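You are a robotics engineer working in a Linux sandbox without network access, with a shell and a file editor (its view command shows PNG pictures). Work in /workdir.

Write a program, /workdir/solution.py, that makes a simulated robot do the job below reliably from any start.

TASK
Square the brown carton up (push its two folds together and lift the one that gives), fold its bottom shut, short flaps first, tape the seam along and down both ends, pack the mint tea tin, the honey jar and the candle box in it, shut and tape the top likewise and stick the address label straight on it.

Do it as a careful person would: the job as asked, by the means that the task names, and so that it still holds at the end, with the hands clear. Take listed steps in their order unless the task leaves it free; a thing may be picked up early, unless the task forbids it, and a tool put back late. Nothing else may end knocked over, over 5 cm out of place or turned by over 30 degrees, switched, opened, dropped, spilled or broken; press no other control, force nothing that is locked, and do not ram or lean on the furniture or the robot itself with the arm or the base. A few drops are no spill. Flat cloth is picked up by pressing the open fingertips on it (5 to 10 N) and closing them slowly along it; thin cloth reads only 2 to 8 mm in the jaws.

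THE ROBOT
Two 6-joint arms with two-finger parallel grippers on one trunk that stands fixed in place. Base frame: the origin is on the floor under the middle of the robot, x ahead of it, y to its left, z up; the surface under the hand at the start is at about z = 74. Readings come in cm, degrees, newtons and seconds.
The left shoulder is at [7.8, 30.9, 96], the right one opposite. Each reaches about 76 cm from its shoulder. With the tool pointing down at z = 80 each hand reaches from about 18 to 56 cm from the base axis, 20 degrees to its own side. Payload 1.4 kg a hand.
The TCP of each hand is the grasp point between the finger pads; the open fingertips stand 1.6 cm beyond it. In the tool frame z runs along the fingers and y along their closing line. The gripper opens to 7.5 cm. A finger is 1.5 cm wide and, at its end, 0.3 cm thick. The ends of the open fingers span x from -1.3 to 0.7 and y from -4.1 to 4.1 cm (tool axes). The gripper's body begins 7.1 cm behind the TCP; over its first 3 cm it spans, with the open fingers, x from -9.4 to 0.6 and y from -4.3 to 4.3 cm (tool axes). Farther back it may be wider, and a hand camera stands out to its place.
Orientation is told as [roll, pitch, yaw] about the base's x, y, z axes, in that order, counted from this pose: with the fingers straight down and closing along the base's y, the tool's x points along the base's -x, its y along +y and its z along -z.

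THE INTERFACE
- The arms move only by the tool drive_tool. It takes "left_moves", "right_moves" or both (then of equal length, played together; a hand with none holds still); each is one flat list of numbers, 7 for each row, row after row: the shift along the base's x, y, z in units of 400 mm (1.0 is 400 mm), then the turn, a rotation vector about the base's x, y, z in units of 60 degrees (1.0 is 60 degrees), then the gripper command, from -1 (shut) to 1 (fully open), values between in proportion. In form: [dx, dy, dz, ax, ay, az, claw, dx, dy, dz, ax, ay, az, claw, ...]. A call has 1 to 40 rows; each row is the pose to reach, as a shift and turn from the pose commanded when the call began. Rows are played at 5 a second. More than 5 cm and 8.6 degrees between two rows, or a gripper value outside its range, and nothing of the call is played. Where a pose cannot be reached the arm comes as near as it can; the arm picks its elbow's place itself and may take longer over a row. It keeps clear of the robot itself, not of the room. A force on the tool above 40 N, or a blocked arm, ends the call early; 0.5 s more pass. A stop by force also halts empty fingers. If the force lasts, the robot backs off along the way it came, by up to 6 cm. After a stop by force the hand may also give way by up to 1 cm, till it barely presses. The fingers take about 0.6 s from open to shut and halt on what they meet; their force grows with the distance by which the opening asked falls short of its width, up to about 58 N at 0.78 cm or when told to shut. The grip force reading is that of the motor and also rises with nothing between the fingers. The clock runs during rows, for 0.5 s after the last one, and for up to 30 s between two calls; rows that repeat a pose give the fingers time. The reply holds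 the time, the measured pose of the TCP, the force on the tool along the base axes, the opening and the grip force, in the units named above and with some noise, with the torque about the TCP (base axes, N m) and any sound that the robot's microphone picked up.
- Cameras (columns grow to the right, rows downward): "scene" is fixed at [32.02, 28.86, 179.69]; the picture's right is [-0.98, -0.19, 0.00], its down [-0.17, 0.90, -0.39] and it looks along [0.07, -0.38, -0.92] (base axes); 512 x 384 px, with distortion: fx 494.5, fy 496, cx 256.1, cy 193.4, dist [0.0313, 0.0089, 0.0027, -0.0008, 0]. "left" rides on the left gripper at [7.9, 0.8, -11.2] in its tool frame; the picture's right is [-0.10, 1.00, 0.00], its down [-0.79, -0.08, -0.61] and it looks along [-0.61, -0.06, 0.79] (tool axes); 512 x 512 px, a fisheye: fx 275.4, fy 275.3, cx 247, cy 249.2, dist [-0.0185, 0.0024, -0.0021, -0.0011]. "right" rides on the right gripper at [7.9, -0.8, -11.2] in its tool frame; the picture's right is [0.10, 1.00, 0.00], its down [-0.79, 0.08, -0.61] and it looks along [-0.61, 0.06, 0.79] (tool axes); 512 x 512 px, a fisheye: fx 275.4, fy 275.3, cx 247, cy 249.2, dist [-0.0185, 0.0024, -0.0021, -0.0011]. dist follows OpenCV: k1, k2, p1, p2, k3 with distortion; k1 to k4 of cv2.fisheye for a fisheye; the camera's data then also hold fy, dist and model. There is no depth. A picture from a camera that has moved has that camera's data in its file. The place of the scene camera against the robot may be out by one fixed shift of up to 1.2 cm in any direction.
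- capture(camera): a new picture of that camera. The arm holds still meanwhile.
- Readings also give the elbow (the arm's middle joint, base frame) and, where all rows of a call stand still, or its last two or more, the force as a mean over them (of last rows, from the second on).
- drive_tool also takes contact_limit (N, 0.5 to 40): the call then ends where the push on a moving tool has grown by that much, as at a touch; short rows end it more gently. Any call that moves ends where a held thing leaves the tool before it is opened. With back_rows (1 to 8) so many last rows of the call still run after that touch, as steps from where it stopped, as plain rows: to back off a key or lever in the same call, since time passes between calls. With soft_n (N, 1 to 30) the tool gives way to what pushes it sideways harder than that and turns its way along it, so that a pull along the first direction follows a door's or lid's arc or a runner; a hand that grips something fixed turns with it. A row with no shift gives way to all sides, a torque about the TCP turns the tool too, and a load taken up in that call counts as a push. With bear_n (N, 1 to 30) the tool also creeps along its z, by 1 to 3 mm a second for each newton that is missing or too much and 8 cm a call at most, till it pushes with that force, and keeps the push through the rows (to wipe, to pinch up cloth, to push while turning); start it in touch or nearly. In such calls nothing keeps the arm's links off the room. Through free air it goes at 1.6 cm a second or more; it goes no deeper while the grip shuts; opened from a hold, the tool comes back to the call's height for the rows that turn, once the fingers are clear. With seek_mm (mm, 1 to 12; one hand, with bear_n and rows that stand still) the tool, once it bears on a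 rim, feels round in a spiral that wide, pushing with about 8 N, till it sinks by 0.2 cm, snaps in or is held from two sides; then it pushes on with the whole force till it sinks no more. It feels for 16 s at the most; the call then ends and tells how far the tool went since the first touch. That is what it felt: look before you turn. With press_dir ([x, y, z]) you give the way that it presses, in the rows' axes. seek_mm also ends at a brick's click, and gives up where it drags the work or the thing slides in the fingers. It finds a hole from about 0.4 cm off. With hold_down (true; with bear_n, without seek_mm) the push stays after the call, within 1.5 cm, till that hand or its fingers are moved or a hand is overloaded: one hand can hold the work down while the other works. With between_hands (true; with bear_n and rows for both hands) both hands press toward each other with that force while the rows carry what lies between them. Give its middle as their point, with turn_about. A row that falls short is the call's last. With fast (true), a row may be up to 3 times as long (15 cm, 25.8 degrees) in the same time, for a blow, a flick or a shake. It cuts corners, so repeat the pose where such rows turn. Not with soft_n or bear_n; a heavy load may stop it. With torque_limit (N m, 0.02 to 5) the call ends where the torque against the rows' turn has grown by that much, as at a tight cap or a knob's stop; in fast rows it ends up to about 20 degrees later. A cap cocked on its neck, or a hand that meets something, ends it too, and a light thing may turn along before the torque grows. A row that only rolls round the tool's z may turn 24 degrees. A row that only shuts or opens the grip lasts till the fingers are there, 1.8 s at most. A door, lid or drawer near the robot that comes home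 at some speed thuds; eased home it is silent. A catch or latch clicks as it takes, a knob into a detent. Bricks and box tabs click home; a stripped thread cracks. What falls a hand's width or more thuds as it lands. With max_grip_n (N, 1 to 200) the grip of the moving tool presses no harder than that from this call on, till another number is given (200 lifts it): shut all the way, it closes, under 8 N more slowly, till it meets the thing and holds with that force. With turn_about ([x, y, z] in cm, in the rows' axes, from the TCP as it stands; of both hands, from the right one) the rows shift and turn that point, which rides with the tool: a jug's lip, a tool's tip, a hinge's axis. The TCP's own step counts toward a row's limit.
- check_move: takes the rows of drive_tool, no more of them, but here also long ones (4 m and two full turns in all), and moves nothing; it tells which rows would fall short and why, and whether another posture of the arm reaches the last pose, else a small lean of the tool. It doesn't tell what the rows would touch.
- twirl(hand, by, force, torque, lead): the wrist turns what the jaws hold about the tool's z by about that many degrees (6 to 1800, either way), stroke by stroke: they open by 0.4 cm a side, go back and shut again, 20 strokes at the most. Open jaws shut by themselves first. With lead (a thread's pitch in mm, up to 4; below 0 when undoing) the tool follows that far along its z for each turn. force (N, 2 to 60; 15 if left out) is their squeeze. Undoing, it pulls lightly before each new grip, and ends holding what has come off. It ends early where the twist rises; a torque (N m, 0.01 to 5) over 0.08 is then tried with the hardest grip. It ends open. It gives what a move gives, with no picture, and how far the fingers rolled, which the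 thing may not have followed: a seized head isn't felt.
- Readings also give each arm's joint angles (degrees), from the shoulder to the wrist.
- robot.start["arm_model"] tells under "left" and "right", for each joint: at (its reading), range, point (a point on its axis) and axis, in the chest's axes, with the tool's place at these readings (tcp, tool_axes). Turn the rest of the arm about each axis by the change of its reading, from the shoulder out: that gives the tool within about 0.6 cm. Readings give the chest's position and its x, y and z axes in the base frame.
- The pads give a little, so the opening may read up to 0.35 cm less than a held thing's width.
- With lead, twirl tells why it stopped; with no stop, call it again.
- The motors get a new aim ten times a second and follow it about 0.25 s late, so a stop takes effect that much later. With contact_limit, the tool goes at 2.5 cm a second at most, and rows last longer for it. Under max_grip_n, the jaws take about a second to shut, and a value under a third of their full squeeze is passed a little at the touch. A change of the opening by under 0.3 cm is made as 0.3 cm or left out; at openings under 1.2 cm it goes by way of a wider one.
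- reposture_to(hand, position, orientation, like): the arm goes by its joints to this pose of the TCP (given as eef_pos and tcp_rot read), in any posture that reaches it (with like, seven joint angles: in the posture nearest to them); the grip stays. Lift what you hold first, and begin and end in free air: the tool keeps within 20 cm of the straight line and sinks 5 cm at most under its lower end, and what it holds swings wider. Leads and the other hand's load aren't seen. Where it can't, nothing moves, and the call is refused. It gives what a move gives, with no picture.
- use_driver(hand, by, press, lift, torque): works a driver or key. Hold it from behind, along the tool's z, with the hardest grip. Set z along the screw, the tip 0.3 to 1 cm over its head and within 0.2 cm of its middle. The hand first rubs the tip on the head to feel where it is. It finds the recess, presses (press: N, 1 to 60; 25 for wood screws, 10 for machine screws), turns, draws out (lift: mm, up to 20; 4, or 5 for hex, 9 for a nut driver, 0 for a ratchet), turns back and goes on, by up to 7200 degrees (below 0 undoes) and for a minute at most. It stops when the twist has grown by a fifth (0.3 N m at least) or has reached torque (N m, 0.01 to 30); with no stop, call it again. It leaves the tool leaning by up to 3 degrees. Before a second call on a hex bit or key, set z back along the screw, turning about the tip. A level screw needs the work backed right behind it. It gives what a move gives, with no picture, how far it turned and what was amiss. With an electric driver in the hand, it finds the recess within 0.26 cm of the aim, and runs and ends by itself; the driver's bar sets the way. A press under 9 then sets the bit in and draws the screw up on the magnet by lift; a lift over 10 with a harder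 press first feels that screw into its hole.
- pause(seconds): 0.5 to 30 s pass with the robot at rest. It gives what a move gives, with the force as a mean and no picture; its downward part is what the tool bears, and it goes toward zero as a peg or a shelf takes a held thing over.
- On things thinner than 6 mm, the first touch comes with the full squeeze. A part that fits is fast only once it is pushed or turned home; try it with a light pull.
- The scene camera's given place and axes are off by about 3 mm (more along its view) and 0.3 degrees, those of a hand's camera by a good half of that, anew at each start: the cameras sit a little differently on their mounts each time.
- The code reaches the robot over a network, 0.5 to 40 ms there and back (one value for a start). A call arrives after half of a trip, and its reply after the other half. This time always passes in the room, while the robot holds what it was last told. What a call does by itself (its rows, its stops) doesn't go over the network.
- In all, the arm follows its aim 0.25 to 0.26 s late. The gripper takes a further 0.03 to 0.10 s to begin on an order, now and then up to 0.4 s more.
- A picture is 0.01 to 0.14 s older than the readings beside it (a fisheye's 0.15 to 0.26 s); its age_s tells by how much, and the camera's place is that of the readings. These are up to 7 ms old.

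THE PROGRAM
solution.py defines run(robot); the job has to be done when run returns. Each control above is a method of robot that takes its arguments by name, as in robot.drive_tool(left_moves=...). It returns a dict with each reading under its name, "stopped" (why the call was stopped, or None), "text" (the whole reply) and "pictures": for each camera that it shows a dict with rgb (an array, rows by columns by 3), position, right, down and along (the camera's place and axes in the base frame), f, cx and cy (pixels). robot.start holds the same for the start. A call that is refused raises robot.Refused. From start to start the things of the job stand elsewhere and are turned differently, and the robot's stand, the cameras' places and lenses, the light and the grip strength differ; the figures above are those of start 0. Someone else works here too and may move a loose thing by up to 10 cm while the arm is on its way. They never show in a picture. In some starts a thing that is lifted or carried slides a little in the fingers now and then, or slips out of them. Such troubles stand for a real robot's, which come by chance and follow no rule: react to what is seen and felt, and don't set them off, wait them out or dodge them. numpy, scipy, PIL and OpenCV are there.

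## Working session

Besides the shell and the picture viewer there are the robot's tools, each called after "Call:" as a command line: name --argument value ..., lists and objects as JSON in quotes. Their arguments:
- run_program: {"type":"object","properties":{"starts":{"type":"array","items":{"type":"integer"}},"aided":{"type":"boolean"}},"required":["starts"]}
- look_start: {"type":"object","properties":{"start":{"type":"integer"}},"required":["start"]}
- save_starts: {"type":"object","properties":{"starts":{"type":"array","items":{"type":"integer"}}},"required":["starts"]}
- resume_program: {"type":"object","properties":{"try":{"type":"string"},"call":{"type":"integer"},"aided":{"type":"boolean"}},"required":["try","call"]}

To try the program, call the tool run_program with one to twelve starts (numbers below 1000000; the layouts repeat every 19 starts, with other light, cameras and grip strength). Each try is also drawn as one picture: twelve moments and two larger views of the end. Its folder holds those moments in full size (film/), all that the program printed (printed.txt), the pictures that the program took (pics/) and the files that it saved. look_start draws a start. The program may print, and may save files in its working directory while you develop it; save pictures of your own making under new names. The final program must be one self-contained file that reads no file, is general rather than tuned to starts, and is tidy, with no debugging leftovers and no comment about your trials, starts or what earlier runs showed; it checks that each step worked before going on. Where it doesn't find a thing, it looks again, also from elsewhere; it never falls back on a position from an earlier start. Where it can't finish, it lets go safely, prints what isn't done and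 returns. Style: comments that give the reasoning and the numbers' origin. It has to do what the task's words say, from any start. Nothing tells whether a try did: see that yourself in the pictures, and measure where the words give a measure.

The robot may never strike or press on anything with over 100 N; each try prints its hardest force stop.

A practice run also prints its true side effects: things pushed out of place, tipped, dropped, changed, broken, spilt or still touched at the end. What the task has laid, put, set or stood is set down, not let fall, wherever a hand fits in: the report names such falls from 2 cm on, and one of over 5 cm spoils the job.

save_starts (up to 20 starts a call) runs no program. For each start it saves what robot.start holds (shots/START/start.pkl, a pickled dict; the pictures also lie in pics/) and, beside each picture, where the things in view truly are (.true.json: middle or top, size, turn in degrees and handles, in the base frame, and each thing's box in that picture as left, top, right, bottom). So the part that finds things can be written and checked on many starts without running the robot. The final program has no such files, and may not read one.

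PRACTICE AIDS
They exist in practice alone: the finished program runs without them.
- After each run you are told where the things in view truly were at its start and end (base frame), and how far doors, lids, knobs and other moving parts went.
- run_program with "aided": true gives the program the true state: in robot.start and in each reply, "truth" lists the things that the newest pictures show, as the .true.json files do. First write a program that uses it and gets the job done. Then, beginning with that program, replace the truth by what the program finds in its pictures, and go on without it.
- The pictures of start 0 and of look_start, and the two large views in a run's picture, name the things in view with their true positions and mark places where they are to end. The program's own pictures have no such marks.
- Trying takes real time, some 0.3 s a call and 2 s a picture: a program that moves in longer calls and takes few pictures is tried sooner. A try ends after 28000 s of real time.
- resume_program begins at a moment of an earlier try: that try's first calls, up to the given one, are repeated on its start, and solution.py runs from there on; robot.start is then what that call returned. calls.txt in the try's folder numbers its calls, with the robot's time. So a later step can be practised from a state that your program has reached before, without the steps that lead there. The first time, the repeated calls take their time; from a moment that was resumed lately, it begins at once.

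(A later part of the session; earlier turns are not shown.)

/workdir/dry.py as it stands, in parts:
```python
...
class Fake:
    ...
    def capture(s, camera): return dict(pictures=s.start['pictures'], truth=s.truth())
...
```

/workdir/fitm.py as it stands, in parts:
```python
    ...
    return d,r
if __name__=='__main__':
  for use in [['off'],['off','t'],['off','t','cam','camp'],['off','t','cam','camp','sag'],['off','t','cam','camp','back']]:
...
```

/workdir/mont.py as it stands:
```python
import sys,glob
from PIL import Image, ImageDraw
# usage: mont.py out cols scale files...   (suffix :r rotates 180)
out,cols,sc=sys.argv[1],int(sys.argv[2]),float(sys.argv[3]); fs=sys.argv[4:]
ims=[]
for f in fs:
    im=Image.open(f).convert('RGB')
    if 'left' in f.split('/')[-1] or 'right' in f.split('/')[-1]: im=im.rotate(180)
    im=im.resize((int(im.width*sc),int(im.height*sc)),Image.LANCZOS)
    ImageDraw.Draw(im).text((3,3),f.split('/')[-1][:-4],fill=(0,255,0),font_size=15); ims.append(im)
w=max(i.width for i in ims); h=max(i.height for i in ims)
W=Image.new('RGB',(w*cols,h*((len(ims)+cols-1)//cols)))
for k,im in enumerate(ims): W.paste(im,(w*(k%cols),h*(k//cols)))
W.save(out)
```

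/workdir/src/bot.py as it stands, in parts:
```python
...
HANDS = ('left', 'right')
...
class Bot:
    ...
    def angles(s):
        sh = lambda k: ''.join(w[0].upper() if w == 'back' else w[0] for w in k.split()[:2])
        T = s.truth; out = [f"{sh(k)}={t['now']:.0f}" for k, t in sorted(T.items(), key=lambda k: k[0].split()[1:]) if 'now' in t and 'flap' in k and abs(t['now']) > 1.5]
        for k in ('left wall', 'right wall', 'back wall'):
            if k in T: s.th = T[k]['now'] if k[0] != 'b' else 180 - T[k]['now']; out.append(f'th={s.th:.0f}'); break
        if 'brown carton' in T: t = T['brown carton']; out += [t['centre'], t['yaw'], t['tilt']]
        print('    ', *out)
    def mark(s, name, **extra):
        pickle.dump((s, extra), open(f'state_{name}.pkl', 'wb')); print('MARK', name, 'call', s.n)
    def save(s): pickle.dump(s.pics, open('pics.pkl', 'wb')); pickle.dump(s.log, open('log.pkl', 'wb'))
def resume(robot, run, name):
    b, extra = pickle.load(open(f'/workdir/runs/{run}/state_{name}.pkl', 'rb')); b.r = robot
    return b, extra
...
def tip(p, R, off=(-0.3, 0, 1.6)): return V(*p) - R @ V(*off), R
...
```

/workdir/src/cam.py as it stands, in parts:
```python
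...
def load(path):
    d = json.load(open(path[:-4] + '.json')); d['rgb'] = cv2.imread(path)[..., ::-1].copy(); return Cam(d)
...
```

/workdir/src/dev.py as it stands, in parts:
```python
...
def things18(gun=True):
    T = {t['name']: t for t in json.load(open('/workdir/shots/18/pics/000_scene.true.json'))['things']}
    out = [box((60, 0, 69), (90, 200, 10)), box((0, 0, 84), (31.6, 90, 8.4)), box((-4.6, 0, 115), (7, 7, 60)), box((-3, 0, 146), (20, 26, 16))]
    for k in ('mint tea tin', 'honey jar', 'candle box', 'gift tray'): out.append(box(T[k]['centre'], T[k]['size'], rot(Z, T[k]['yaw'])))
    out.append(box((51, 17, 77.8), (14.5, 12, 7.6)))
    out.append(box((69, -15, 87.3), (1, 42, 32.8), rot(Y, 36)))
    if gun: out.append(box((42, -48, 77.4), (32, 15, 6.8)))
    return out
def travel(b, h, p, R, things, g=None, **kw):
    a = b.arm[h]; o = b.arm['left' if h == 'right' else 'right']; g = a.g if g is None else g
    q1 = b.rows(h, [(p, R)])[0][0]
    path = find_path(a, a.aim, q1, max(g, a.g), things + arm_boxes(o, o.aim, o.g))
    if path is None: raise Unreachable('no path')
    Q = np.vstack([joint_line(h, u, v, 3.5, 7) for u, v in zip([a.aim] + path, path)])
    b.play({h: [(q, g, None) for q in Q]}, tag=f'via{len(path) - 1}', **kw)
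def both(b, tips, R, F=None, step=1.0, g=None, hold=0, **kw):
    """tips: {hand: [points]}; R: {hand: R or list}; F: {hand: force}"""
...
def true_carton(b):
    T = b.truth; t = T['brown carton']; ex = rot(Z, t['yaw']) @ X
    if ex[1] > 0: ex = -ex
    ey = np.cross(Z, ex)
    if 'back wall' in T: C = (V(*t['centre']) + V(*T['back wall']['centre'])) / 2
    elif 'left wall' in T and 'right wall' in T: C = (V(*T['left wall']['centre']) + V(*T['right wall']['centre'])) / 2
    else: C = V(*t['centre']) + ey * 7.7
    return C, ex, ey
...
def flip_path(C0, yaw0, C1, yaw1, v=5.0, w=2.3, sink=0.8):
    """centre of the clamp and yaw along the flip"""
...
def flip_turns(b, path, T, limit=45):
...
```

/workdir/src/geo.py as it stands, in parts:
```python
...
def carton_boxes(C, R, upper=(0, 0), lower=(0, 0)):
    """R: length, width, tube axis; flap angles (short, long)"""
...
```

```bash
cd /workdir && cat src/dev.py && cat src/exp.py && cat src/cam.py && cat dry.py last.sh zoom.py
```

```text
from bot import *
from geo import *
import json
def things18(gun=True):
    T = {t['name']: t for t in json.load(open('/workdir/shots/18/pics/000_scene.true.json'))['things']}
    out = [box((60, 0, 69), (90, 200, 10)), box((0, 0, 84), (31.6, 90, 8.4)), box((-4.6, 0, 115), (7, 7, 60)), box((-3, 0, 146), (20, 26, 16))]
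    for k in ('mint tea tin', 'honey jar', 'candle box', 'gift tray'): out.append(box(T[k]['centre'], T[k]['size'], rot(Z, T[k]['yaw'])))
    out.append(box((51, 17, 77.8), (14.5, 12, 7.6)))
    out.append(box((69, -15, 87.3), (1, 42, 32.8), rot(Y, 36)))
    if gun: out.append(box((42, -48, 77.4), (32, 15, 6.8)))
    return out
def travel(b, h, p, R, things, g=None, **kw):
    a = b.arm[h]; o = b.arm['left' if h == 'right' else 'right']; g = a.g if g is None else g
    q1 = b.rows(h, [(p, R)])[0][0]
    path = find_path(a, a.aim, q1, max(g, a.g), things + arm_boxes(o, o.aim, o.g))
    if path is None: raise Unreachable('no path')
    Q = np.vstack([joint_line(h, u, v, 3.5, 7) for u, v in zip([a.aim] + path, path)])
    b.play({h: [(q, g, None) for q in Q]}, tag=f'via{len(path) - 1}', **kw)
def both(b, tips, R, F=None, step=1.0, g=None, hold=0, **kw):
    """tips: {hand: [points]}; R: {hand: R or list}; F: {hand: force}"""
    rows = {h: [] for h in tips}; prev = {h: b.arm[h].goal for h in tips}
    for i in range(len(next(iter(tips.values())))):
        v = {h: tip(tips[h][i], R[h][i] if isinstance(R[h], list) else R[h]) for h in tips}
        n = max(len(interp(prev[h], v[h], step, 4)) for h in tips)
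        for h in tips:
            f = None if F is None else F[h][i] if isinstance(F[h], list) else F[h]
            rows[h] += b.rows(h, interp(prev[h], v[h], n=n), g, f); prev[h] = v[h]
    b.play({h: v + v[-1:] * hold for h, v in rows.items()}, **kw); b.angles()
def standing(b, s=1):
    t = b.truth['brown carton']; ex = rot(Z, t['yaw']) @ X
    if ex[1] > 0: ex = -ex
    ey = np.cross(Z, ex); return V(*t['centre']) + ey * 7.7 * s, ex, ey
def turn_poses(C0, yaw0, C1, yaw1, gam, flip, e0, e1, u=0, n=6, depth=1.5):
    out=[]
    for t in np.linspace(0,1,n):
        ph=90*t; Rz=rot(Z,yaw0+(yaw1-yaw0)*t); Rc=Rz@rot(X,-ph)
        C=C0+(C1-C0)*t; C[2]=74+12.3*math.sin(math.radians(ph))+7.85*math.cos(math.radians(ph))
        e=e0+(e1-e0)*t; Rf=Rc@rot(X,-e)
        p=C+Rc@V(u,-4.8,7.7)+Rf@V(0,depth-7.5,0)
        z=rot(Z,gam)@Y; y=Z*flip
        out.append((p,Rf@np.column_stack([np.cross(y,z),y,z]),C.copy(),Rc))
    return out
def true_carton(b):
    T = b.truth; t = T['brown carton']; ex = rot(Z, t['yaw']) @ X
    if ex[1] > 0: ex = -ex
    ey = np.cross(Z, ex)
    if 'back wall' in T: C = (V(*t['centre']) + V(*T['back wall']['centre'])) / 2
    elif 'left wall' in T and 'right wall' in T: C = (V(*T['left wall']['centre']) + V(*T['right wall']['centre'])) / 2
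    else: C = V(*t['centre']) + ey * 7.7
    return C, ex, ey
def other(h): return 'left' if h == 'right' else 'right'
def pair_turns(b, tips, T, work, gap=0, prefer=None):
    """Orientations for two hands that move together along the given tip paths."""
    R = {}; info = {}
    apart = unit((np.mean(tips['left'], 0) - np.mean(tips['right'], 0)) * V(1, 1, 0) + Y * 5)
    for h in ('right', 'left', 'right', 'left'):
        o = other(h); a = b.arm[o]; lean = (lambda Rs: -1.5 * SIDE[h] * (Rs[:, :, 2] @ apart) * (3 if o not in R else 0.3) + (0 if prefer is None else prefer(h, Rs)))
        th = [T + (arm_boxes(a, a.solve(*tip(p, R[o]))[0], gap) if o in R else []) for p in tips[o]]
        s, R[h], m, c = best_turn(b.arm[h], tips[h], gap, th, work, prefer=lean); info[h] = (m, c)
        if R[h] is None: raise Unreachable(h)
    for h in HANDS: print('  turn', h, R[h][:, 2], R[h][:, 0], 'margin %.0f clear %.1f' % info[h])
    return R
def flap_arc(C, n, half, a, r=5.8, side=1, along=V(0, 0, 0)):
    """n: inward normal of the wall; side 1: outer face"""
    a = math.radians(a); return C + along - n * half + Z * HGT / 2 + (Z * math.cos(a) + n * math.sin(a)) * r + (Z * math.sin(a) - n * math.cos(a)) * 0.4 * side
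def folder(b, C, Rc, T, n, half, As, work, start, side=1, r=5.8, shift=0, prefer=None):
    arc = lambda h, a: flap_arc(C, n[h], half, a, r, side, -Rc[:, 0] * SIDE[h] * shift)
    push = lambda h, a: side * (n[h] * math.cos(math.radians(a)) - Z * math.sin(math.radians(a)))
    R = pair_turns(b, {h: [arc(h, a) for a in As] for h in HANDS}, T, work, prefer=prefer)
    for h in ('right', 'left'): travel(b, h, *tip(arc(h, As[0]), R[h]), T + start, g=0)
    return lambda *A, F=0: both(b, {h: [arc(h, a) for a in A] for h in HANDS}, R, {h: [push(h, a) * F for a in A] for h in HANDS}, step=0.6)
def lift_off(b, d=5):
    b.play({h: b.through(h, [(b.arm[h].goal[0] + Z * d - b.arm[h].goal[1][:, 2] * 2, b.arm[h].goal[1])]) for h in HANDS})
from scipy.spatial.transform import Slerp
def folder(b, C, Rc, T, n, half, As, work, start, side=1, r=5.8, prefer=None, dry=False):
    arc = lambda h, a: flap_arc(C, n[h], half, a, r, side)
    push = lambda h, a: side * (n[h] * math.cos(math.radians(a)) - Z * math.sin(math.radians(a)))
    S = {}
    for h in HANDS:
        wall = [box(C + n[h] * 11 + Z * 12, (21, 30, 30), np.column_stack([n[h], np.cross(Z, n[h]), Z]))]
        Rs, m, c = track(b.arm[h], [arc(h, a) for a in As], 0, T, [w + wall for w in work], prefer)
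        print('  turn', h, [R[:, 2].round(2).tolist() for R in Rs[::len(Rs) - 1]], Rs[0][:, 0], 'margin %.0f clear %.1f' % (m, c))
        i = np.argsort(As); S[h] = Slerp(np.array(As)[i], Rot.from_matrix(np.array(Rs)[i]))
    turn = lambda h, a: S[h](np.clip(a, min(As), max(As))).as_matrix()
    if dry: return
    for h in ('right', 'left'): travel(b, h, *tip(arc(h, As[0]), turn(h, As[0])), T + start, g=0)
    return lambda *A, F=0: both(b, {h: [arc(h, a) for a in A] for h in HANDS}, {h: [turn(h, a) for a in A] for h in HANDS}, {h: [push(h, a) * F for a in A] for h in HANDS}, step=0.6)
def tip_of(a, goal=False): p, R = a.goal if goal else a.pose; return p + R @ TIP
def fold_long(b, C, Rc, T, h, n, u, brace, start, r=6.2, F=5.5):
    """h folds the flap with inward normal n; the other hand stays and adds the reaction to its force `brace`."""
    o = other(h); A = b.arm[o]; arc = lambda a: flap_arc(C, n, 7.7, a, r, 1, Rc[:, 0] * u)
    As = (-20, 20, 55, 90); far = 1 if n @ Rc[:, 1] < 0 else 0
    def work(a):
        w = carton_boxes(C, Rc, (90, max(a, 0))); s = list(start); k = 10 if far else 7
        s[k] = w[k]; return s
    Rs, m, c = track(b.arm[h], [arc(a) for a in As], 0, T + arm_boxes(A, A.q, 0), [work(a) for a in As])
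    print('  turn', h, Rs[0][:, 2], Rs[-1][:, 2], Rs[0][:, 0], 'margin %.0f clear %.1f' % (m, c))
    S = Slerp(As, Rot.from_matrix(np.array(Rs))); turn = lambda a: S(np.clip(a, -20, 90)).as_matrix()
    travel(b, h, *tip(arc(-20), turn(-20)), T + start, g=0)
    for seg in ((-10, -2), (4, 10, 16), (22, 28, 34), (40, 46, 52, 58), (64, 70, 76, 82, 88)):
        f = [F * np.clip((a + 6) / 18, 0, 1) for a in seg]; push = [x * (n * math.cos(math.radians(a)) - Z * math.sin(math.radians(a))) for x, a in zip(f, seg)]
        b.play({h: [b.rows(h, [tip(arc(a), turn(a))], F=p)[0] for a, p in zip(seg, push)], o: [(A.aim, A.g, brace - p * V(1, 1, 0)) for p in push]}); b.angles()
HP = V(-5.5, -1.7, -0.6)
def gun_balls(hp=HP):
    B = [(3.7 + 3 * math.cos(a), 0.75 + 3 * math.sin(a), 0, 2.8) for a in np.arange(8) * math.pi / 4]
    B += [(u, -1.7, -0.6, 1.6) for u in (-14, -11, -8)] + [(10, -2, w, 1.5) for w in (-1.3, 1.3)] + [(14.15, -5.05, w, 1.2) for w in (-1.5, 1.5)]
    B = np.array(B); B[:, :3] = (B[:, :3] - hp) * V(1, -1, -1); return B
def take_gun18(b, T):
    a = b.arm['right']; h = 'right'; com = V(8.5, -2, -0.3)
    travel(b, h, V(35.1, -51.7, 88), R_DOWN, T, g=6)
    b.go(h, (35.1, -51.7, 76.3), step=2); b.go(h, g=0, hold=3, max_grip_n=200)
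    a.load = (4.2, com * V(-1, -1, 1)); b.go(h, (35.1, -51.7, 79.3), step=1.5); b.go(h, (39.5, -57.5, 79.3), rpy(0, 0, 45))
    b.go(h, (39.5, -57.5, 76.3), step=1); a.load = None; b.go(h, g=6, hold=2); b.go(h, (39.5, -57.5, 88.3))
    b.jgo(h, (39.0, -56.2, 88.3), rpy(0, 0, 225)); b.go(h, (39.0, -56.2, 76.3), step=2); b.go(h, g=0, hold=3)
    a.load = (4.2, com); a.held = gun_balls(); b.go(h, (39.0, -56.2, 92)); b.angles()
def roller_of(a, hp=HP): p, R = a.pose; return p + R @ ((ROLLER - hp) * V(1, -1, -1))
def roll(b, C, ex, pts, step=1.0, extra=None, **kw):
    """pts: (u, z, el, Fu, Fz)"""
    rows = []; a = b.arm['right']; prev = a.goal
    for u, z, el, fu, fz in pts:
        pose = gun_pose(C + ex * u + Z * z, -ex, el); F = ex * fu + Z * fz
        arm = pose[1] @ ((ROLLER - HP) * V(1, -1, -1)) / 100
        rows += b.rows('right', interp(prev, pose, step, 3), F=np.r_[F, np.cross(arm, F)]); prev = pose
    b.play({'right': rows, **(extra or {})}, **kw); d = roller_of(a) - C
    print('     roller', V(d @ ex, d @ np.cross(Z, ex), d[2]), 'want', pts[-1])

def gun_boxes(p, R, hp=HP):
    G = R @ np.diag([1.0, -1, -1]); o = p - G @ hp
    return [box(o + G @ V(*c), size, G) for c, size in (((-9.2, -1.7, -0.6), (12.4, 2.6, 3.4)), ((3.7, 0.75, 0), (11, 7, 5.6)), ((3.7, 0.75, 0), (7, 11, 5.6)), ((11, -3, 0), (8.5, 6, 5.6)))]
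def flip_path(C0, yaw0, C1, yaw1, v=5.0, w=2.3, sink=0.8):
    """centre of the clamp and yaw along the flip"""
    ey0, ey1 = rot(Z, yaw0) @ Y, rot(Z, yaw1) @ Y
    P0 = C0 - ey0 * v - Z * w; E = C1 - ey1 * 7.85; E[2] = TABLE
    r = math.hypot(7.85 + v, 5.2 + w); a1 = math.degrees(math.atan2(7.85 + v, 5.2 + w)); top = math.hypot(7.85 + v, 12.3 - w) + 1.5
    arc = lambda a, s: E + ey1 * r * math.sin(math.radians(a)) + Z * (r * math.cos(math.radians(a)) - s)
    A = arc(-22, 0)
    out = [(P0, yaw0), (V(*P0[:2], TABLE + top) + ey0 * 2, yaw0), (V(*A[:2], TABLE + top), yaw1)]
    return out + [(arc(a, s), yaw1) for a, s in ((-22, 0.3), (0, sink), (20, sink), (40, sink), (a1, 0.3))]
def flip_turns(b, path, T, limit=45):
    out = {}
    for h in HANDS:
        pts, work = [], []
        for P, yaw in path:
            Rc = rot(Z, yaw); pts.append(P - Rc[:, 0] * SIDE[h] * 11.4); work.append([box(P, (22.8, 30, 32), Rc)])
        ns = [rot(Z, y) @ X * SIDE[h] for _, y in path]; n = unit(ns[0] + ns[-1])
        Rs, m, c = track(b.arm[h], pts, 0, T, work, prefer=lambda Rs: -3 * (np.degrees(np.arccos(Rs[:, :, 2] @ n)) / limit) ** 2, stiff=3)
        out[h] = pts, Rs
        print('  flip', h, None if Rs is None else ([int(np.degrees(np.arccos(R[:, 2] @ n))) for R, n in zip(Rs, ns)], int(m), round(float(c), 1)))
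    return out
from dev import *
def run(robot):
    b, e = resume(robot, '046_start18', 'brace')
    try:
        T = things18(False); C, ex, ey = true_carton(b); Rc = np.column_stack([ex, ey, Z]); K = carton_boxes(C, Rc, (90, 90)); a = b.arm['right']; l = b.arm['left']
        el = 36
        for u, z, e in ((-14.5, 6.3, el), (-14.5, 3, el), (-12.6, 0, el), (-15, 1, 60)):
            p, R = gun_pose(C + ex * u + Z * z, -ex, e); q, m = a.solve(p, R); print(m, clearance(a, q, 2.2, T + arm_boxes(l, l.q, 0)))
        brace = lambda f: {'left': [(l.aim, 0, -Z * 12 - ex * f)]}
        roll(b, C, ex, [(-10.5, 6.8, 50, 0, 0), (-14.5, 6.8, el, 0, 0), (-14.3, 3.8, el, 0, 0)], step=0.7)
        roll(b, C, ex, [(-12.6, 3.8, el, 5.5, 0)], step=0.3, extra=brace(3)); b.angles()
        for z in (2.3, 1.1, -0.1): roll(b, C, ex, [(-12.6, z, el, 5.5, -0.7)], step=0.4)
        b.angles(); b.capture('scene')
        for e in (44, 50, 56): roll(b, C, ex, [(-12.6, 0, e, 4, 0)])
        roll(b, C, ex, [(-14, 0, 56, 0, 0), (-15.5, 1, 58, 0, 0)], extra=brace(0))
        roll(b, C, ex, [(-17, 5, 65, 0, 0), (-17, 12, 75, 0, 0)]); b.angles(); b.mark('cut', C=C, ex=ex)
        b.go('left', l.goal[0] + Z * 2, step=1); b.go('left', l.goal[0] + ey * 6, step=1)
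        travel(b, 'right', V(39, -56.2, 92), rpy(0, 0, 225), T + K)
        travel(b, 'left', *look_pose(b, 'left', C - ex * 30 + Z * 14, C - ex * 11, down=25), T + K); b.capture('left')
        b.go('right', (39, -56.2, 76.5), step=2); a.load = a.held = None; b.go('right', g=6, hold=2); b.go('right', (39, -56.2, 90))
        travel(b, 'right', *look_pose(b, 'right', C + ex * 26 + Z * 16 - ey * 12, C + ex * 11, down=25), things18() + K); b.capture('right'); b.capture('scene'); b.mark('taped', C=C, ex=ex)
    finally: b.save()
import numpy as np, cv2, json
from kin import *
class Cam:
    def __init__(s, d):
        s.rgb = d.get('rgb'); s.p = np.array(d['position'], float)
        R = np.column_stack([d['right'], d['down'], d['along']]); u, _, vt = np.linalg.svd(R); s.R = u @ vt
        s.f = V(d['f'], d.get('fy', d['f'])); s.c = V(d['cx'], d['cy']); s.k = np.array(d.get('dist', [0] * 5), float); s.fish = d.get('model') == 'fisheye'
    def project(s, P):
        c = (np.asarray(P, float) - s.p) @ s.R; k = s.k
        if s.fish:
            r = np.hypot(c[..., 0], c[..., 1]) + 1e-12; t = np.arctan2(r, c[..., 2]); t2 = t * t
            d = t * (1 + t2 * (k[0] + t2 * (k[1] + t2 * (k[2] + t2 * k[3]))))
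            return c[..., :2] * (d / r)[..., None] * s.f + s.c
        x, y = c[..., 0] / c[..., 2], c[..., 1] / c[..., 2]; r2 = x * x + y * y
        g = 1 + r2 * (k[0] + r2 * (k[1] + r2 * k[4]))
        return np.stack([x * g + 2 * k[2] * x * y + k[3] * (r2 + 2 * x * x), y * g + k[2] * (r2 + 2 * y * y) + 2 * k[3] * x * y], -1) * s.f + s.c
    def rays(s, uv):
        m = (np.asarray(uv, float) - s.c) / s.f; k = s.k
        if s.fish:
            d = np.hypot(m[..., 0], m[..., 1]) + 1e-12; t = d.copy()
            for _ in range(8):
                t2 = t * t; t = d / (1 + t2 * (k[0] + t2 * (k[1] + t2 * (k[2] + t2 * k[3]))))
            c = np.concatenate([m * (np.sin(t) / d)[..., None], np.cos(t)[..., None]], -1)
        else:
            x, y = m[..., 0].copy(), m[..., 1].copy()
            for _ in range(8):
                r2 = x * x + y * y; g = 1 + r2 * (k[0] + r2 * (k[1] + r2 * k[4]))
                x, y = (m[..., 0] - 2 * k[2] * x * y - k[3] * (r2 + 2 * x * x)) / g, (m[..., 1] - k[2] * (r2 + 2 * y * y) - 2 * k[3] * x * y) / g
            c = np.stack([x, y, np.ones_like(x)], -1); c /= np.linalg.norm(c, axis=-1, keepdims=True)
        return c @ s.R.T
    def on_plane(s, uv, z):
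        d = s.rays(uv); return s.p + d * ((z - s.p[2]) / d[..., 2])[..., None]
    def sample(s, P, img=None):
        uv = s.project(P).astype(np.float32)
        return cv2.remap(s.rgb if img is None else img, uv[..., 0], uv[..., 1], cv2.INTER_CUBIC)
def load(path):
    d = json.load(open(path[:-4] + '.json')); d['rgb'] = cv2.imread(path)[..., ::-1].copy(); return Cam(d)
def topview(c, x0, x1, y0, y1, z, res, grid=5):
    xs = np.arange(x1, x0, -res); ys = np.arange(y1, y0, -res)
    P = np.stack(np.broadcast_arrays(xs[:, None], ys[None, :], z), -1); im = c.sample(P).copy()
    if grid:
        for x in np.arange(np.ceil(x0 / grid) * grid, x1, grid):
            r = int(round((x1 - x) / res)); im[min(r,len(xs)-1), ::3] = (0, 255, 255); cv2.putText(im, f'{x:g}', (0, r), 0, 0.4, (0, 255, 0))
        for y in np.arange(np.ceil(y0 / grid) * grid, y1, grid):
            r = int(round((y1 - y) / res)); im[::3, min(r,len(ys)-1)] = (0, 255, 255); cv2.putText(im, f'{y:g}', (r, 10), 0, 0.4, (0, 255, 0))
    return im
"""Runs src/exp.py against a robot that simply obeys, to catch errors and unreachable poses."""
import sys, os, json, pickle, copy; sys.path.insert(0, '/workdir/src'); os.makedirs('/tmp/dry', exist_ok=True); os.chdir('/tmp/dry')
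import bot; from bot import *
class Fake:
    class Refused(Exception): pass
    def __init__(s): s.start = pickle.load(open('/workdir/shots/18/start.pkl', 'rb')); s.b = None
    def truth(s): return [dict(t, name=t['name']) for t in s.b.truth.values()]
    def drive_tool(s, **k):
        r = {x: v for x, v in s.b.last.items() if x != 'pictures'}; r.update(text='clock', stopped=None, truth=s.truth())
        for h in HANDS:
            if h + '_moves' in k:
                m = V(*k[h + '_moves'][-7:]); p, R = s.b.arm[h].cmd; p, R = p + m[:3] * 40, from_rotvec(m[3:6] * 60) @ R
                r[h + '_eef_pos'], r[h + '_tcp_rot'], r[h + '_joint angles'], r[h + '_finger_gap'] = list(p), list(to_rpy(R)), list(np.insert(ik(h, p, R)[0], 2, 0)), round((m[6] + 1) * 3.75, 2)
        return r
    def capture(s, camera): return dict(pictures=s.start['pictures'], truth=s.truth())
    def pause(s, seconds): return s.b.last
f = Fake(); play = Bot.play; cap = Bot.capture
def p2(s, *a, **k): f.b = s; return play(s, *a, **k)
def c2(s, *a, **k): f.b = s; return cap(s, *a, **k)
Bot.play, Bot.capture = p2, c2
import exp, io, contextlib, traceback
o = io.StringIO()
with contextlib.redirect_stdout(o):
    try: exp.run(f); print('DRY OK')
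    except Exception: traceback.print_exc(file=o, limit=-3)
L = o.getvalue().split('\n')
print('\n'.join(l[:200] for l in L if '-v' in sys.argv or not l.startswith(('[', '     '))))
#!/bin/bash
# last.sh [cols scale]: print the newest run's log and make a montage of its pictures
R=$(ls -d /workdir/runs/* | tail -1); echo $R; cut -c1-${W:-230} $R/out.txt | tail -${N:-60}
F=$(ls $R/pics/*.png | grep -v /000_); [ -n "$F" ] && python3 /workdir/mont.py /workdir/v/a.png ${1:-4} ${2:-0.75} $(echo "$F" | tail -${K:-12})
import sys,glob,cv2,numpy as np
R=sorted(glob.glob('/workdir/runs/*'))[-1]
x0,x1,y0,y1,k=map(int,sys.argv[1:6]); cols=int(sys.argv[6]) if len(sys.argv)>6 else 3
fs=sorted(f for f in glob.glob(R+'/pics/*_scene.png') if '/000_' not in f)[-int(sys.argv[7]) if len(sys.argv)>7 else 0:]
ims=[cv2.putText(cv2.resize(cv2.imread(f)[y0:y1,x0:x1],None,fx=k,fy=k,interpolation=cv2.INTER_CUBIC),f[-13:-10],(5,15),0,0.5,(0,255,0)) for f in fs]
while len(ims)%cols: ims.append(ims[0]*0)
cv2.imwrite('/workdir/v/a.png',np.vstack([np.hstack(ims[i:i+cols]) for i in range(0,len(ims),cols)]))
```

View /workdir/start0/pics/000_scene.png

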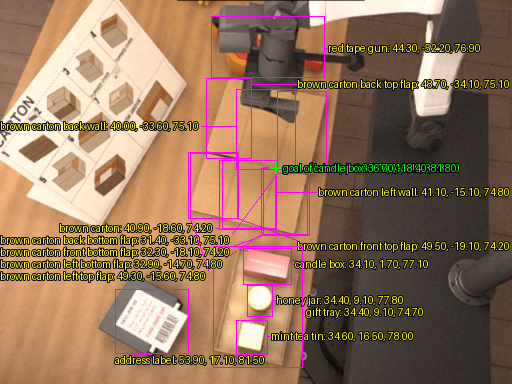

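```bash
cd /workdir && ls runs/047_start18 runs/047_start18/pics | head -40; python3 -c "
import json
for t in json.load(open('shots/18/pics/000_scene.true.json'))['things']: print(t)
"; F=$(ls runs/047_start18/pics/*.png | tail -3); python3 mont.py v/a.png 3 1 $F
```

```text
runs/047_start18:
calls.txt
film
film.png
log.pkl
out.txt
pics
pics.pkl
printed.txt
solution.py
state_cut.pkl
state_taped.pkl

runs/047_start18/pics:
202_scene.json
202_scene.png
208_scene.json
208_scene.png
219_left.json
219_left.png
224_right.json
224_right.png
225_scene.json
225_scene.png
{'name': 'brown carton', 'centre': [40.7, -8.1, 74.2], 'size': [22.0, 9.6, 0.4], 'yaw': -85.0, 'tilt': 0, 'foot_top_z': [74.0, 74.3]}
{'name': 'mint tea tin', 'centre': [31.5, 24.4, 78.0], 'size': [5.0, 5.0, 6.8], 'yaw': -90.0, 'tilt': 0, 'foot_top_z': [74.6, 81.4], 'box': [127, 177, 154, 206]}
{'name': 'brown carton inside', 'top': [36.5, -8.5, 81.8], 'size': [20.8, 13.8], 'yaw': -85.0}
{'name': 'honey jar', 'centre': [31.5, 17.0, 77.8], 'size': [5.0, 5.0, 6.4], 'yaw': -90.0, 'tilt': 0, 'foot_top_z': [74.6, 81.0], 'box': [155, 188, 177, 213]}
{'name': 'candle box', 'centre': [31.5, 9.6, 77.1], 'size': [9.0, 4.6, 5.0], 'yaw': 0.0, 'tilt': 0, 'foot_top_z': [74.6, 79.6], 'box': [177, 189, 207, 230]}
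{'name': 'address label', 'centre': [49.4, 17.0, 81.5], 'size': [7.6, 11.4, 0.0], 'yaw': -90.0, 'tilt': 0, 'foot_top_z': [81.4, 81.6], 'box': [169, 116, 210, 160]}
{'name': 'brown carton front bottom flap', 'centre': [32.1, -8.8, 74.2], 'handles': [[28.9, -5.5, 74.2]], 'moves': 'turns', 'axis': [-0.08, 1.0, 0.0], 'pivot': [35.9, -8.5, 74.2], 'now': 0.0, 'shut_open': [90.0, 0.0], 'box': [215, 223, 279, 252]}
{'name': 'brown carton left bottom flap', 'centre': [32.2, -5.3, 74.8], 'handles': [[29.4, -7.9, 74.9]], 'moves': 'turns', 'axis': [0.08, -1.0, 0.03], 'pivot': [36.0, -5.0, 74.8], 'now': 0.0, 'shut_open': [90.0, 0.0], 'box': [216, 208, 275, 247]}
{'name': 'brown carton left wall', 'centre': [40.4, -4.6, 74.8], 'moves': 'turns', 'axis': [-1.0, -0.08, 0.0], 'pivot': [41.0, -12.1, 74.9], 'now': 2.0, 'shut_open': [90.0, 0.0], 'box': [222, 179, 280, 221]}
{'name': 'brown carton back bottom flap', 'centre': [33.3, -23.8, 75.1], 'handles': [[30.6, -27.6, 75.1]], 'moves': 'turns', 'axis': [0.08, -1.0, 0.0], 'pivot': [37.1, -23.5, 75.1], 'now': 0.0, 'shut_open': [90.0, 0.0], 'box': [269, 222, 353, 270]}
{'name': 'brown carton back wall', 'centre': [41.9, -23.1, 75.1], 'moves': 'turns', 'axis': [-1.0, -0.08, 0.0], 'pivot': [42.8, -34.0, 74.9], 'now': 178.0, 'shut_open': [90.0, 0.0], 'box': [275, 197, 362, 243]}
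{'name': 'brown carton left top flap', 'centre': [48.7, -4.0, 74.8], 'handles': [[51.6, -3.7, 74.8]], 'moves': 'turns', 'axis': [-0.08, 1.0, -0.03], 'pivot': [44.8, -4.3, 74.8], 'now': 0.0, 'shut_open': [90.0, 0.0], 'box': [232, 155, 254, 182]}
{'name': 'brown carton front top flap', 'centre': [49.3, -7.4, 74.2], 'handles': [[52.3, -7.2, 74.2]], 'moves': 'turns', 'axis': [0.08, -1.0, 0.0], 'pivot': [45.5, -7.7, 74.2], 'now': 0.0, 'shut_open': [90.0, 0.0]}
{'name': 'brown carton back top flap', 'centre': [50.5, -22.4, 75.1], 'handles': [[53.5, -22.1, 75.1]], 'moves': 'turns', 'axis': [-0.08, 1.0, 0.0], 'pivot': [46.7, -22.7, 75.1], 'now': 0.0, 'shut_open': [90.0, 0.0], 'box': [303, 169, 365, 209]}
{'name': 'gift tray', 'centre': [31.5, 17.0, 74.7], 'size': [22.0, 14.0, 1.4], 'yaw': -90.0, 'tilt': 0, 'foot_top_z': [74.0, 75.4], 'box': [121, 168, 214, 241]}
{'name': 'leaflet', 'centre': [69.0, -15.0, 87.3], 'size': [42.0, 19.3, 26.5], 'yaw': -90.0, 'tilt': 0, 'foot_top_z': [74.0, 100.5], 'box': [240, 32, 421, 175]}
```

View /workdir/v/a.png

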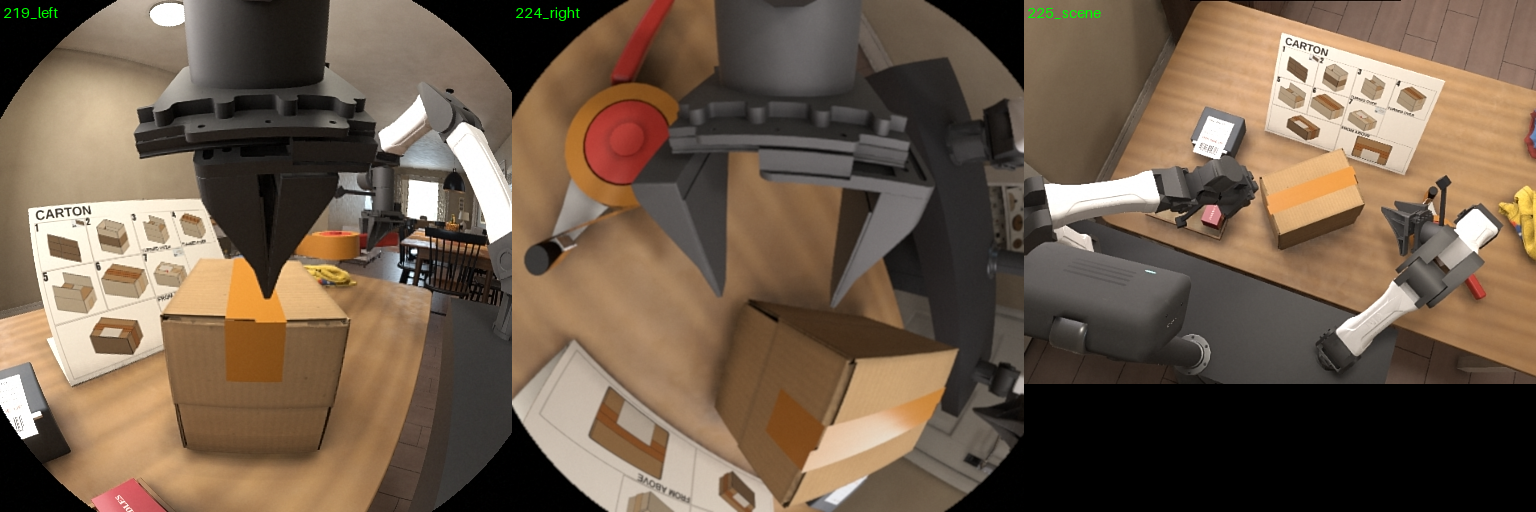

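```bash
cd /workdir && cat > src/exp.py <<'EOF'
from dev import *
def run(robot):
    b, e = resume(robot, '047_start18', 'taped')
    try:
        T = things18(True); C, ex, ey = true_carton(b); Rc = np.column_stack([ex, ey, Z]); K = carton_boxes(C, Rc, (90, 90)); print(C, ex)
        yaw0 = math.degrees(math.atan2(ex[1], ex[0]))
        for C1, y1 in (((40, -14), -70), ((42, -14), -70), ((42, -10), -80), ((44, -12), -75)):
            path = flip_path(C, yaw0, V(*C1, 0), y1); print(C1, y1, [p.round(0).tolist() for p, _ in path])
            flip_turns(b, path, T)
    finally: b.save()
EOF
python3 dry.py
```

```text
(40, -14) -70 [[37.0, -17.0, 84.0], [38.0, -16.0, 92.0], [27.0, -19.0, 92.0], [27.0, -19.0, 87.0], [33.0, -17.0, 88.0], [37.0, -15.0, 87.0], [42.0, -13.0, 85.0], [45.0, -12.0, 81.0]]
  flip left ([35, 24, 21, 21, 20, 27, 27, 40], 10, 1.6)
  flip right ([33, 43, 49, 49, 32, 32, 32, 32], 5, 0.1)
(42, -14) -70 [[37.0, -17.0, 84.0], [38.0, -16.0, 92.0], [29.0, -19.0, 92.0], [29.0, -19.0, 87.0], [35.0, -17.0, 88.0], [39.0, -15.0, 87.0], [44.0, -13.0, 85.0], [47.0, -12.0, 81.0]]
  flip left ([35, 24, 21, 21, 20, 20, 20, 33], 11, 1.6)
  flip right ([33, 43, 49, 49, 32, 32, 32, 32], 5, 1.0)
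(42, -10) -80 [[37.0, -17.0, 84.0], [38.0, -16.0, 92.0], [29.0, -12.0, 92.0], [29.0, -12.0, 87.0], [34.0, -11.0, 88.0], [39.0, -10.0, 87.0], [44.0, -10.0, 85.0], [47.0, -9.0, 81.0]]
  flip left ([35, 24, 20, 20, 25, 34, 34, 47], 10, 1.1)
  flip right ([43, 43, 25, 25, 20, 20, 30, 30], 3, 1.9)
(44, -12) -75 [[37.0, -17.0, 84.0], [38.0, -16.0, 92.0], [31.0, -15.0, 92.0], [31.0, -15.0, 87.0], [36.0, -14.0, 88.0], [41.0, -13.0, 87.0], [46.0, -12.0, 85.0], [49.0, -11.0, 81.0]]
  flip left ([33, 24, 10, 20, 22, 22, 22, 22], 8, 1.4)
  flip right ([43, 43, 23, 23, 24, 24, 30, 30], 9, 1.6)
DRY OK
```

```bash
cd /workdir && cat > src/exp.py <<'EOF'
from dev import *
def run(robot):
    b, e = resume(robot, '047_start18', 'taped')
    try:
        T = things18(True); C, ex, ey = true_carton(b); Rc = np.column_stack([ex, ey, Z]); K = carton_boxes(C, Rc, (90, 90)); print(C, ex)
        yaw0 = math.degrees(math.atan2(ex[1], ex[0]))
        path = flip_path(C, yaw0, V(44, -12, 0), -75); P = flip_turns(b, path, T)
        ns = [rot(Z, y) @ X for _, y in path]; R = lambda i: {h: P[h][1][i] for h in HANDS}
        for h in ('right', 'left'): travel(b, h, *tip(P[h][0][0] - ns[0] * SIDE[h] * 2.5, P[h][1][0]), T + K, g=0)
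        both(b, {h: [P[h][0][0]] for h in HANDS}, R(0), step=0.4)
        go = lambda i, F=6: both(b, {h: [P[h][0][i]] for h in HANDS}, R(i), {h: ns[i] * SIDE[h] * F for h in HANDS}, step=0.7)
        go(0, 3); go(0); b.mark('clamp')
        for i in range(1, len(path)): go(i); b.capture('scene')
        both(b, {h: [P[h][0][-1] - ns[-1] * SIDE[h] * 2.5] for h in HANDS}, R(-1), step=0.5); b.capture('scene'); b.angles(); b.mark('upright')
    finally: b.save()
EOF
python3 dry.py
```

```text
  flip left ([33, 24, 10, 20, 22, 22, 22, 22], 8, 1.4)
  flip right ([43, 43, 23, 23, 24, 24, 30, 30], 9, 1.6)
MARK clamp call 176
MARK upright call 192
DRY OK
```

Call:
resume_program --try "047_start18" --call 171 --aided true

```text
start 18: the program ran to its end; ended at 413 s after 21 calls; force stops 0; side effects: none; picture: runs/048_start18/film.png
truly, at the start (base frame, cm): brown carton middle [40.7, -8.1, 74.2], turned -85.0 degrees; mint tea tin middle [31.5, 24.4, 78.0], turned -90.0 degrees; brown carton inside top [36.5, -8.5, 81.8], turned -85.0 degrees; honey jar middle [31.5, 17.0, 77.8], turned -90.0 degrees; candle box middle [31.5, 9.6, 77.1], turned 0.0 degrees; address label middle [49.4, 17.0, 81.5], turned -90.0 degrees; brown carton front bottom flap middle [32.1, -8.8, 74.2], turned to 0.0 degrees (shut 90.0, open 0.0); brown carton left bottom flap middle [32.2, -5.3, 74.8], turned to 0.0 degrees (shut 90.0, open 0.0); brown carton left wall middle [40.4, -4.6, 74.8], turned to 2.0 degrees (shut 90.0, open 0.0); brown carton back bottom flap middle [33.3, -23.8, 75.1], turned to 0.0 degrees (shut 90.0, open 0.0); brown carton back wall middle [41.9, -23.1, 75.1], turned to 178.0 degrees (shut 90.0, open 0.0); brown carton left top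 flap middle [48.7, -4.0, 74.8], turned to 0.0 degrees (shut 90.0, open 0.0); brown carton front top flap middle [49.3, -7.4, 74.2], turned to 0.0 degrees (shut 90.0, open 0.0); brown carton back top flap middle [50.5, -22.4, 75.1], turned to 0.0 degrees (shut 90.0, open 0.0); gift tray middle [31.5, 17.0, 74.7], turned -90.0 degrees; leaflet middle [69.0, -15.0, 87.3], turned -90.0 degrees
truly, at the end (base frame, cm): brown carton middle [39.2, -13.6, 89.5], turned -84.0 degrees; mint tea tin middle [31.5, 24.4, 78.0], turned -90.0 degrees; brown carton inside top [43.4, -13.2, 81.9], turned -84.0 degrees; honey jar middle [31.5, 17.0, 77.8], turned -90.0 degrees; candle box middle [31.5, 9.6, 77.1], turned 0.0 degrees; address label middle [49.4, 17.0, 81.5], turned -90.0 degrees; brown carton right bottom flap middle [44.2, -20.8, 81.7], turned to 93.8 degrees (shut 90.0, open 0.0); brown carton right wall middle [40.5, -25.1, 81.8], turned to 87.5 degrees (shut 90.0, open 0.0); brown carton left wall middle [38.0, -2.8, 81.8], turned to 87.5 degrees (shut 90.0, open 0.0); brown carton left bottom flap middle [42.3, -6.1, 82.0], turned to 97.4 degrees (shut 90.0, open 0.0); brown carton back bottom flap middle [44.0, -13.7, 78.0], turned to 90.4 degrees (shut 90.0, open 0.0); brown carton front bottom flap middle [44.0, -13.1, 85.7], turned to 90.4 degrees (shut 90.0, open 0.0); label feeder middle [52.0, 17.0, 77.7], turned -90.0 degrees; brown carton back wall middle [39.3, -14.3, 74.2], turned to 92.5 degrees (shut 90.0, open 0.0); brown carton left top flap middle [29.8, -3.7, 81.8], turned to 0.2 degrees (shut 90.0, open 0.0); brown carton right top flap middle [32.3, -25.9, 81.9], turned to 1.3 degrees (shut 90.0, open 0.0)
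truly, parts that move: brown carton front bottom flap turns from 90 (shut) to 0 (open) degrees: 0 at the start, 0 to 90.5 on the way, 90.4 at the end; brown carton left bottom flap turns from 90 (shut) to 0 (open) degrees: 0 at the start, 0 to 99 on the way, 97.4 at the end; brown carton left wall turns from 90 (shut) to 0 (open) degrees: 2 at the start, 2 to 87.5 on the way, 87.5 at the end; brown carton back bottom flap turns from 90 (shut) to 0 (open) degrees: 0 at the start, 0 to 90.4 on the way, 90.4 at the end; brown carton back wall turns from 90 (shut) to 0 (open) degrees: 178 at the start, 92.5 to 178 on the way, 92.5 at the end; brown carton left top flap turns from 90 (shut) to 0 (open) degrees: 0 at the start, -1 to 1.3 on the way, 0.2 at the end; brown carton front top flap turns from 90 (shut) to 0 (open) degrees: 0 at the start, 0 to 1.6 on the way, 1.2 at the end; brown carton back top flap turns from 90 (shut) to 0 (open) degrees: 0 at the start, -0.5 to 6.4 on the way, 1.3 at the end
wall 45
```

```bash
cd /workdir && N=70 ./last.sh 4 0.7
```

```text
/workdir/runs/048_start18
[ 40.4 -13.8  86.4] [ 0.64 -0.77  0.  ]
  flip left ([33, 24, 10, 20, 22, 22, 22, 22], 8, 1.4)
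  flip right ([43, 43, 23, 23, 24, 24, 30, 30], 9, 1.6)
[172] via1 r 45.7 -28.9 85.2 e -0.5 -0.1 -0.5 r -0 0 1 F -6 2 1
[173] via1 l 27.5 -4.8 84.5 e -0.7 0.5 -1.4 r 3 2 -1 F -0 2 2
[174]  l 29.1 -6.7 84.5 e -0.7 0.6 -1.1 r 2 2 -0 F -4 4 3
[174]  r 44.1 -27.0 85.2 e 0.5 -0.7 -0.0 r -0 -1 -1 F 5 -6 -2
     lb=99 rb=95 fb=90 Bb=90 th=88 [34.0, -18.2, 86.4] -51.0 90
[175]  l 29.1 -6.7 84.5 e -0.6 0.7 -1.3 r 2 2 -0 F -5 6 3
[175]  r 44.1 -27.0 85.2 e 0.4 -0.5 -0.0 r -0 -1 -2 F 6 -8 -1
     lb=99 rb=95 fb=90 Bb=90 th=88 [34.0, -18.1, 86.4] -51.0 90
[176]  l 29.1 -6.7 84.5 e -0.5 0.7 -1.3 r 2 2 -0 F -7 8 5
[176]  r 44.1 -27.0 85.2 e 0.4 -0.4 -0.1 r -0 -1 -1 F 5 -7 -2
     lb=99 rb=95 fb=90 Bb=90 th=88 [34.0, -18.1, 86.4] -51.0 90
MARK clamp call 176
[177]  l 30.5 -5.4 91.9 e -0.2 0.7 -2.2 r 4 3 1 F -1 2 -5
[177]  r 45.5 -25.9 92.6 e 0.0 -0.2 -0.0 r 0 -0 -1 F 7 -8 -2
     lb=99 rb=95 fb=90 Bb=90 th=88 [36.7, -15.5, 93.6] -53.0 121
[179]  l 27.8 -2.9 91.9 e -0.0 0.4 -1.3 r 2 2 0 F 1 6 -4
[179]  r 34.0 -28.0 92.3 e 0.1 -0.1 0.0 r 0 -1 -1 F 4 -8 -4
     lb=99 rb=95 fb=90 Bb=90 th=88 [31.1, -14.7, 94.3] -76.0 130
[181]  l 28.0 -2.9 87.9 e 0.8 -0.2 1.9 r -4 -4 1 F -6 14 5
[181]  r 34.0 -28.0 88.0 e 0.6 -0.8 1.3 r 1 0 -2 F 1 -9 10
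     lb=99 rb=95 fb=90 Bb=90 rt=2 th=88 [31.9, -15.6, 92.7] -77.0 129
[183]  l 33.1 -1.5 88.6 e 0.9 0.0 1.8 r -3 -3 1 F -3 10 4
[183]  r 39.4 -26.4 88.9 e 0.9 -0.6 0.7 r 1 -1 -3 F 2 -9 -1
     lb=98 rb=94 fb=90 Bb=90 Bt=6 th=88 [38.7, -13.7, 92.9] -76.0 150
[185]  l 38.0 -0.2 87.7 e 0.3 0.3 -0.0 r 0 -0 1 F -4 8 2
[185]  r 44.4 -25.1 88.0 e 0.1 -0.2 -0.0 r -0 0 -0 F -3 -5 2
     lb=98 fb=90 Bb=90 th=88 [40.0, -12.6, 89.5] -79.0 180
[187]  l 42.3 0.9 85.1 e 0.1 -1.5 1.7 r -2 -3 -3 F -2 2 4
[187]  r 48.8 -23.8 85.7 e -0.8 1.7 0.2 r 1 2 1 F -5 2 3
     lb=97 fb=90 Bb=90 th=88 [39.3, -13.4, 89.5] -84.0 180
[189]  l 45.5 1.8 81.7 e -0.3 -1.9 1.7 r -2 -3 -4 F -3 0 3
[189]  r 52.0 -22.9 82.3 e -0.7 1.4 -0.2 r 1 1 2 F -7 1 3
     lb=97 Bb=90 fb=90 th=88 [39.2, -13.6, 89.5] -84.0 180
[191]  l 44.8 4.2 81.7 e -0.2 0.1 -0.5 r 0 1 0 F 2 -2 -5
[191]  r 52.6 -25.4 82.3 e 0.1 0.0 -0.1 r 0 -0 -0 F -7 3 2
     lb=97 Bb=90 fb=90 th=88 [39.2, -13.6, 89.5] -84.0 180
     lb=97 Bb=90 fb=90 th=88 [39.2, -13.6, 89.5] -84.0 180
MARK upright call 192
```

View /workdir/v/a.png

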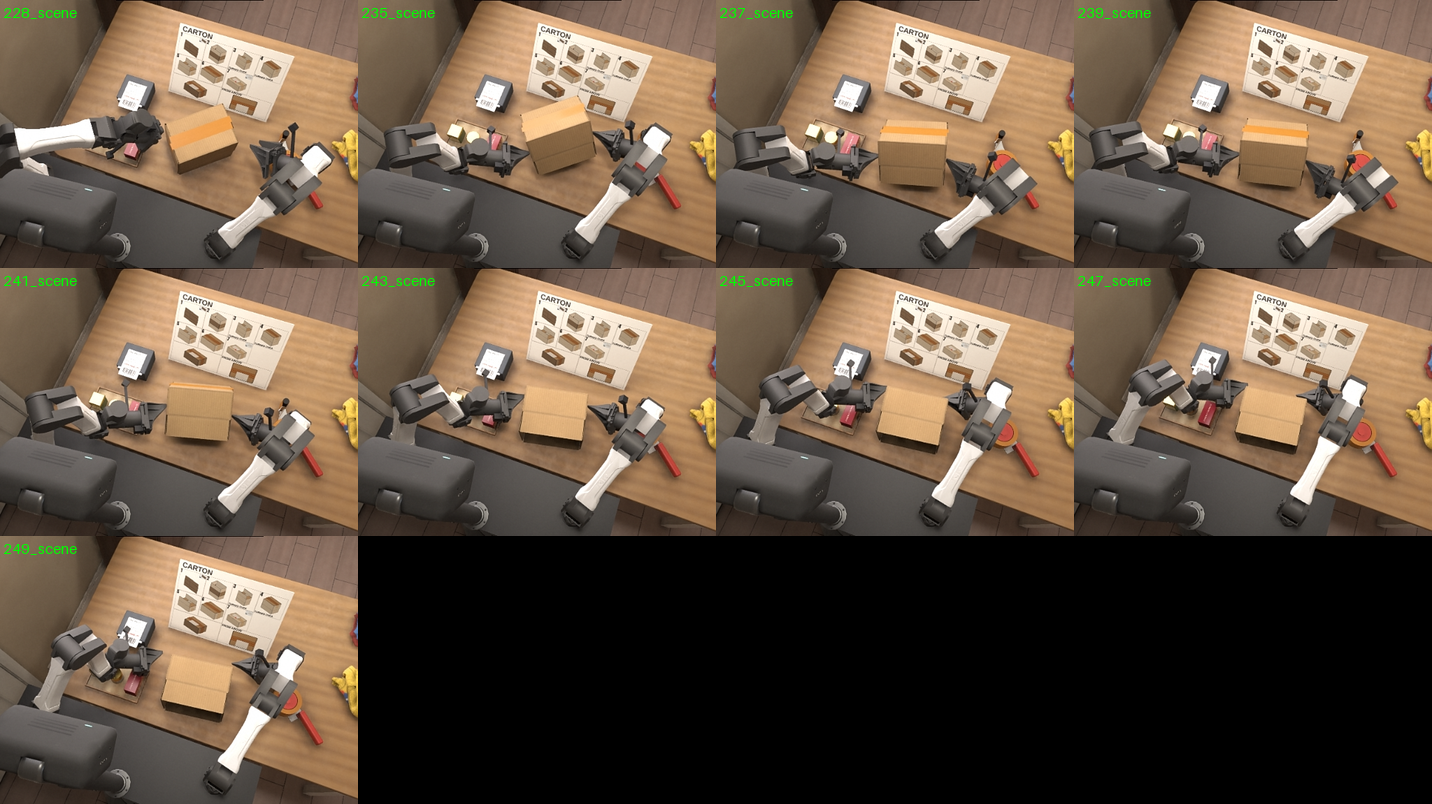

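```bash
cd /workdir && cat > lay.py <<'EOF'
import sys, json, glob, cv2, numpy as np
sys.path.insert(0, 'src'); from kin import *
def truth(n):
    T = {}
    for f in glob.glob(f'/workdir/shots/{n}/pics/*.true.json'):
        for t in json.load(open(f))['things']: T[t['name']] = t
    return T
if __name__ == '__main__':
    S = 2.6; ims = []
    for n in range(19):
        T = truth(n); im = np.full((200, 310, 3), 255, np.uint8)
        px = lambda p: (int((45 - p[1]) * S), int((85 - p[0]) * S))
        def rect(c, size, yaw, col):
            R = rot(Z, yaw); P = [px(V(*c[:2], 0) + R @ V(a * size[0] / 2, b * size[1] / 2, 0)) for a, b in ((1, 1), (1, -1), (-1, -1), (-1, 1))]
            cv2.polylines(im, [np.array(P)], True, col)
        for y in (0, -20): cv2.line(im, px((10, y)), px((85, y)), (220, 220, 220))
        for x in (20, 40, 60): cv2.line(im, px((x, 45)), px((x, -75)), (220, 220, 220))
        t = T['brown carton']; ex = rot(Z, t['yaw']) @ X; rect(V(*t['centre']) + ex * 7.5, (37, 24.6), t['yaw'], (0, 100, 180))
        for k, col in (('gift tray', (0, 0, 0)), ('mint tea tin', (0, 160, 0)), ('honey jar', (0, 180, 220)), ('candle box', (180, 0, 180)), ('address label', (200, 0, 0)), ('leaflet', (120, 120, 120)), ('red tape gun', (0, 0, 255))):
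            if k in T: rect(T[k]['centre'], T[k]['size'], T[k]['yaw'], col)
        cv2.putText(im, str(n), (3, 15), 0, 0.5, (0, 0, 0)); cv2.rectangle(im, (0, 0), (309, 199), (0, 0, 0)); ims.append(im)
    ims.append(ims[0] * 0)
    cv2.imwrite('v/a.png', np.vstack([np.hstack(ims[i:i + 5]) for i in range(0, 20, 5)]))
EOF
python3 lay.py
```

```text
Traceback (most recent call last):
  File "/workdir/lay.py", line 18, in <module>
    t = T['brown carton']; ex = rot(Z, t['yaw']) @ X; rect(V(*t['centre']) + ex * 7.5, (37, 24.6), t['yaw'], (0, 100, 180))
        ~^^^^^^^^^^^^^^^^
KeyError: 'brown carton'
```

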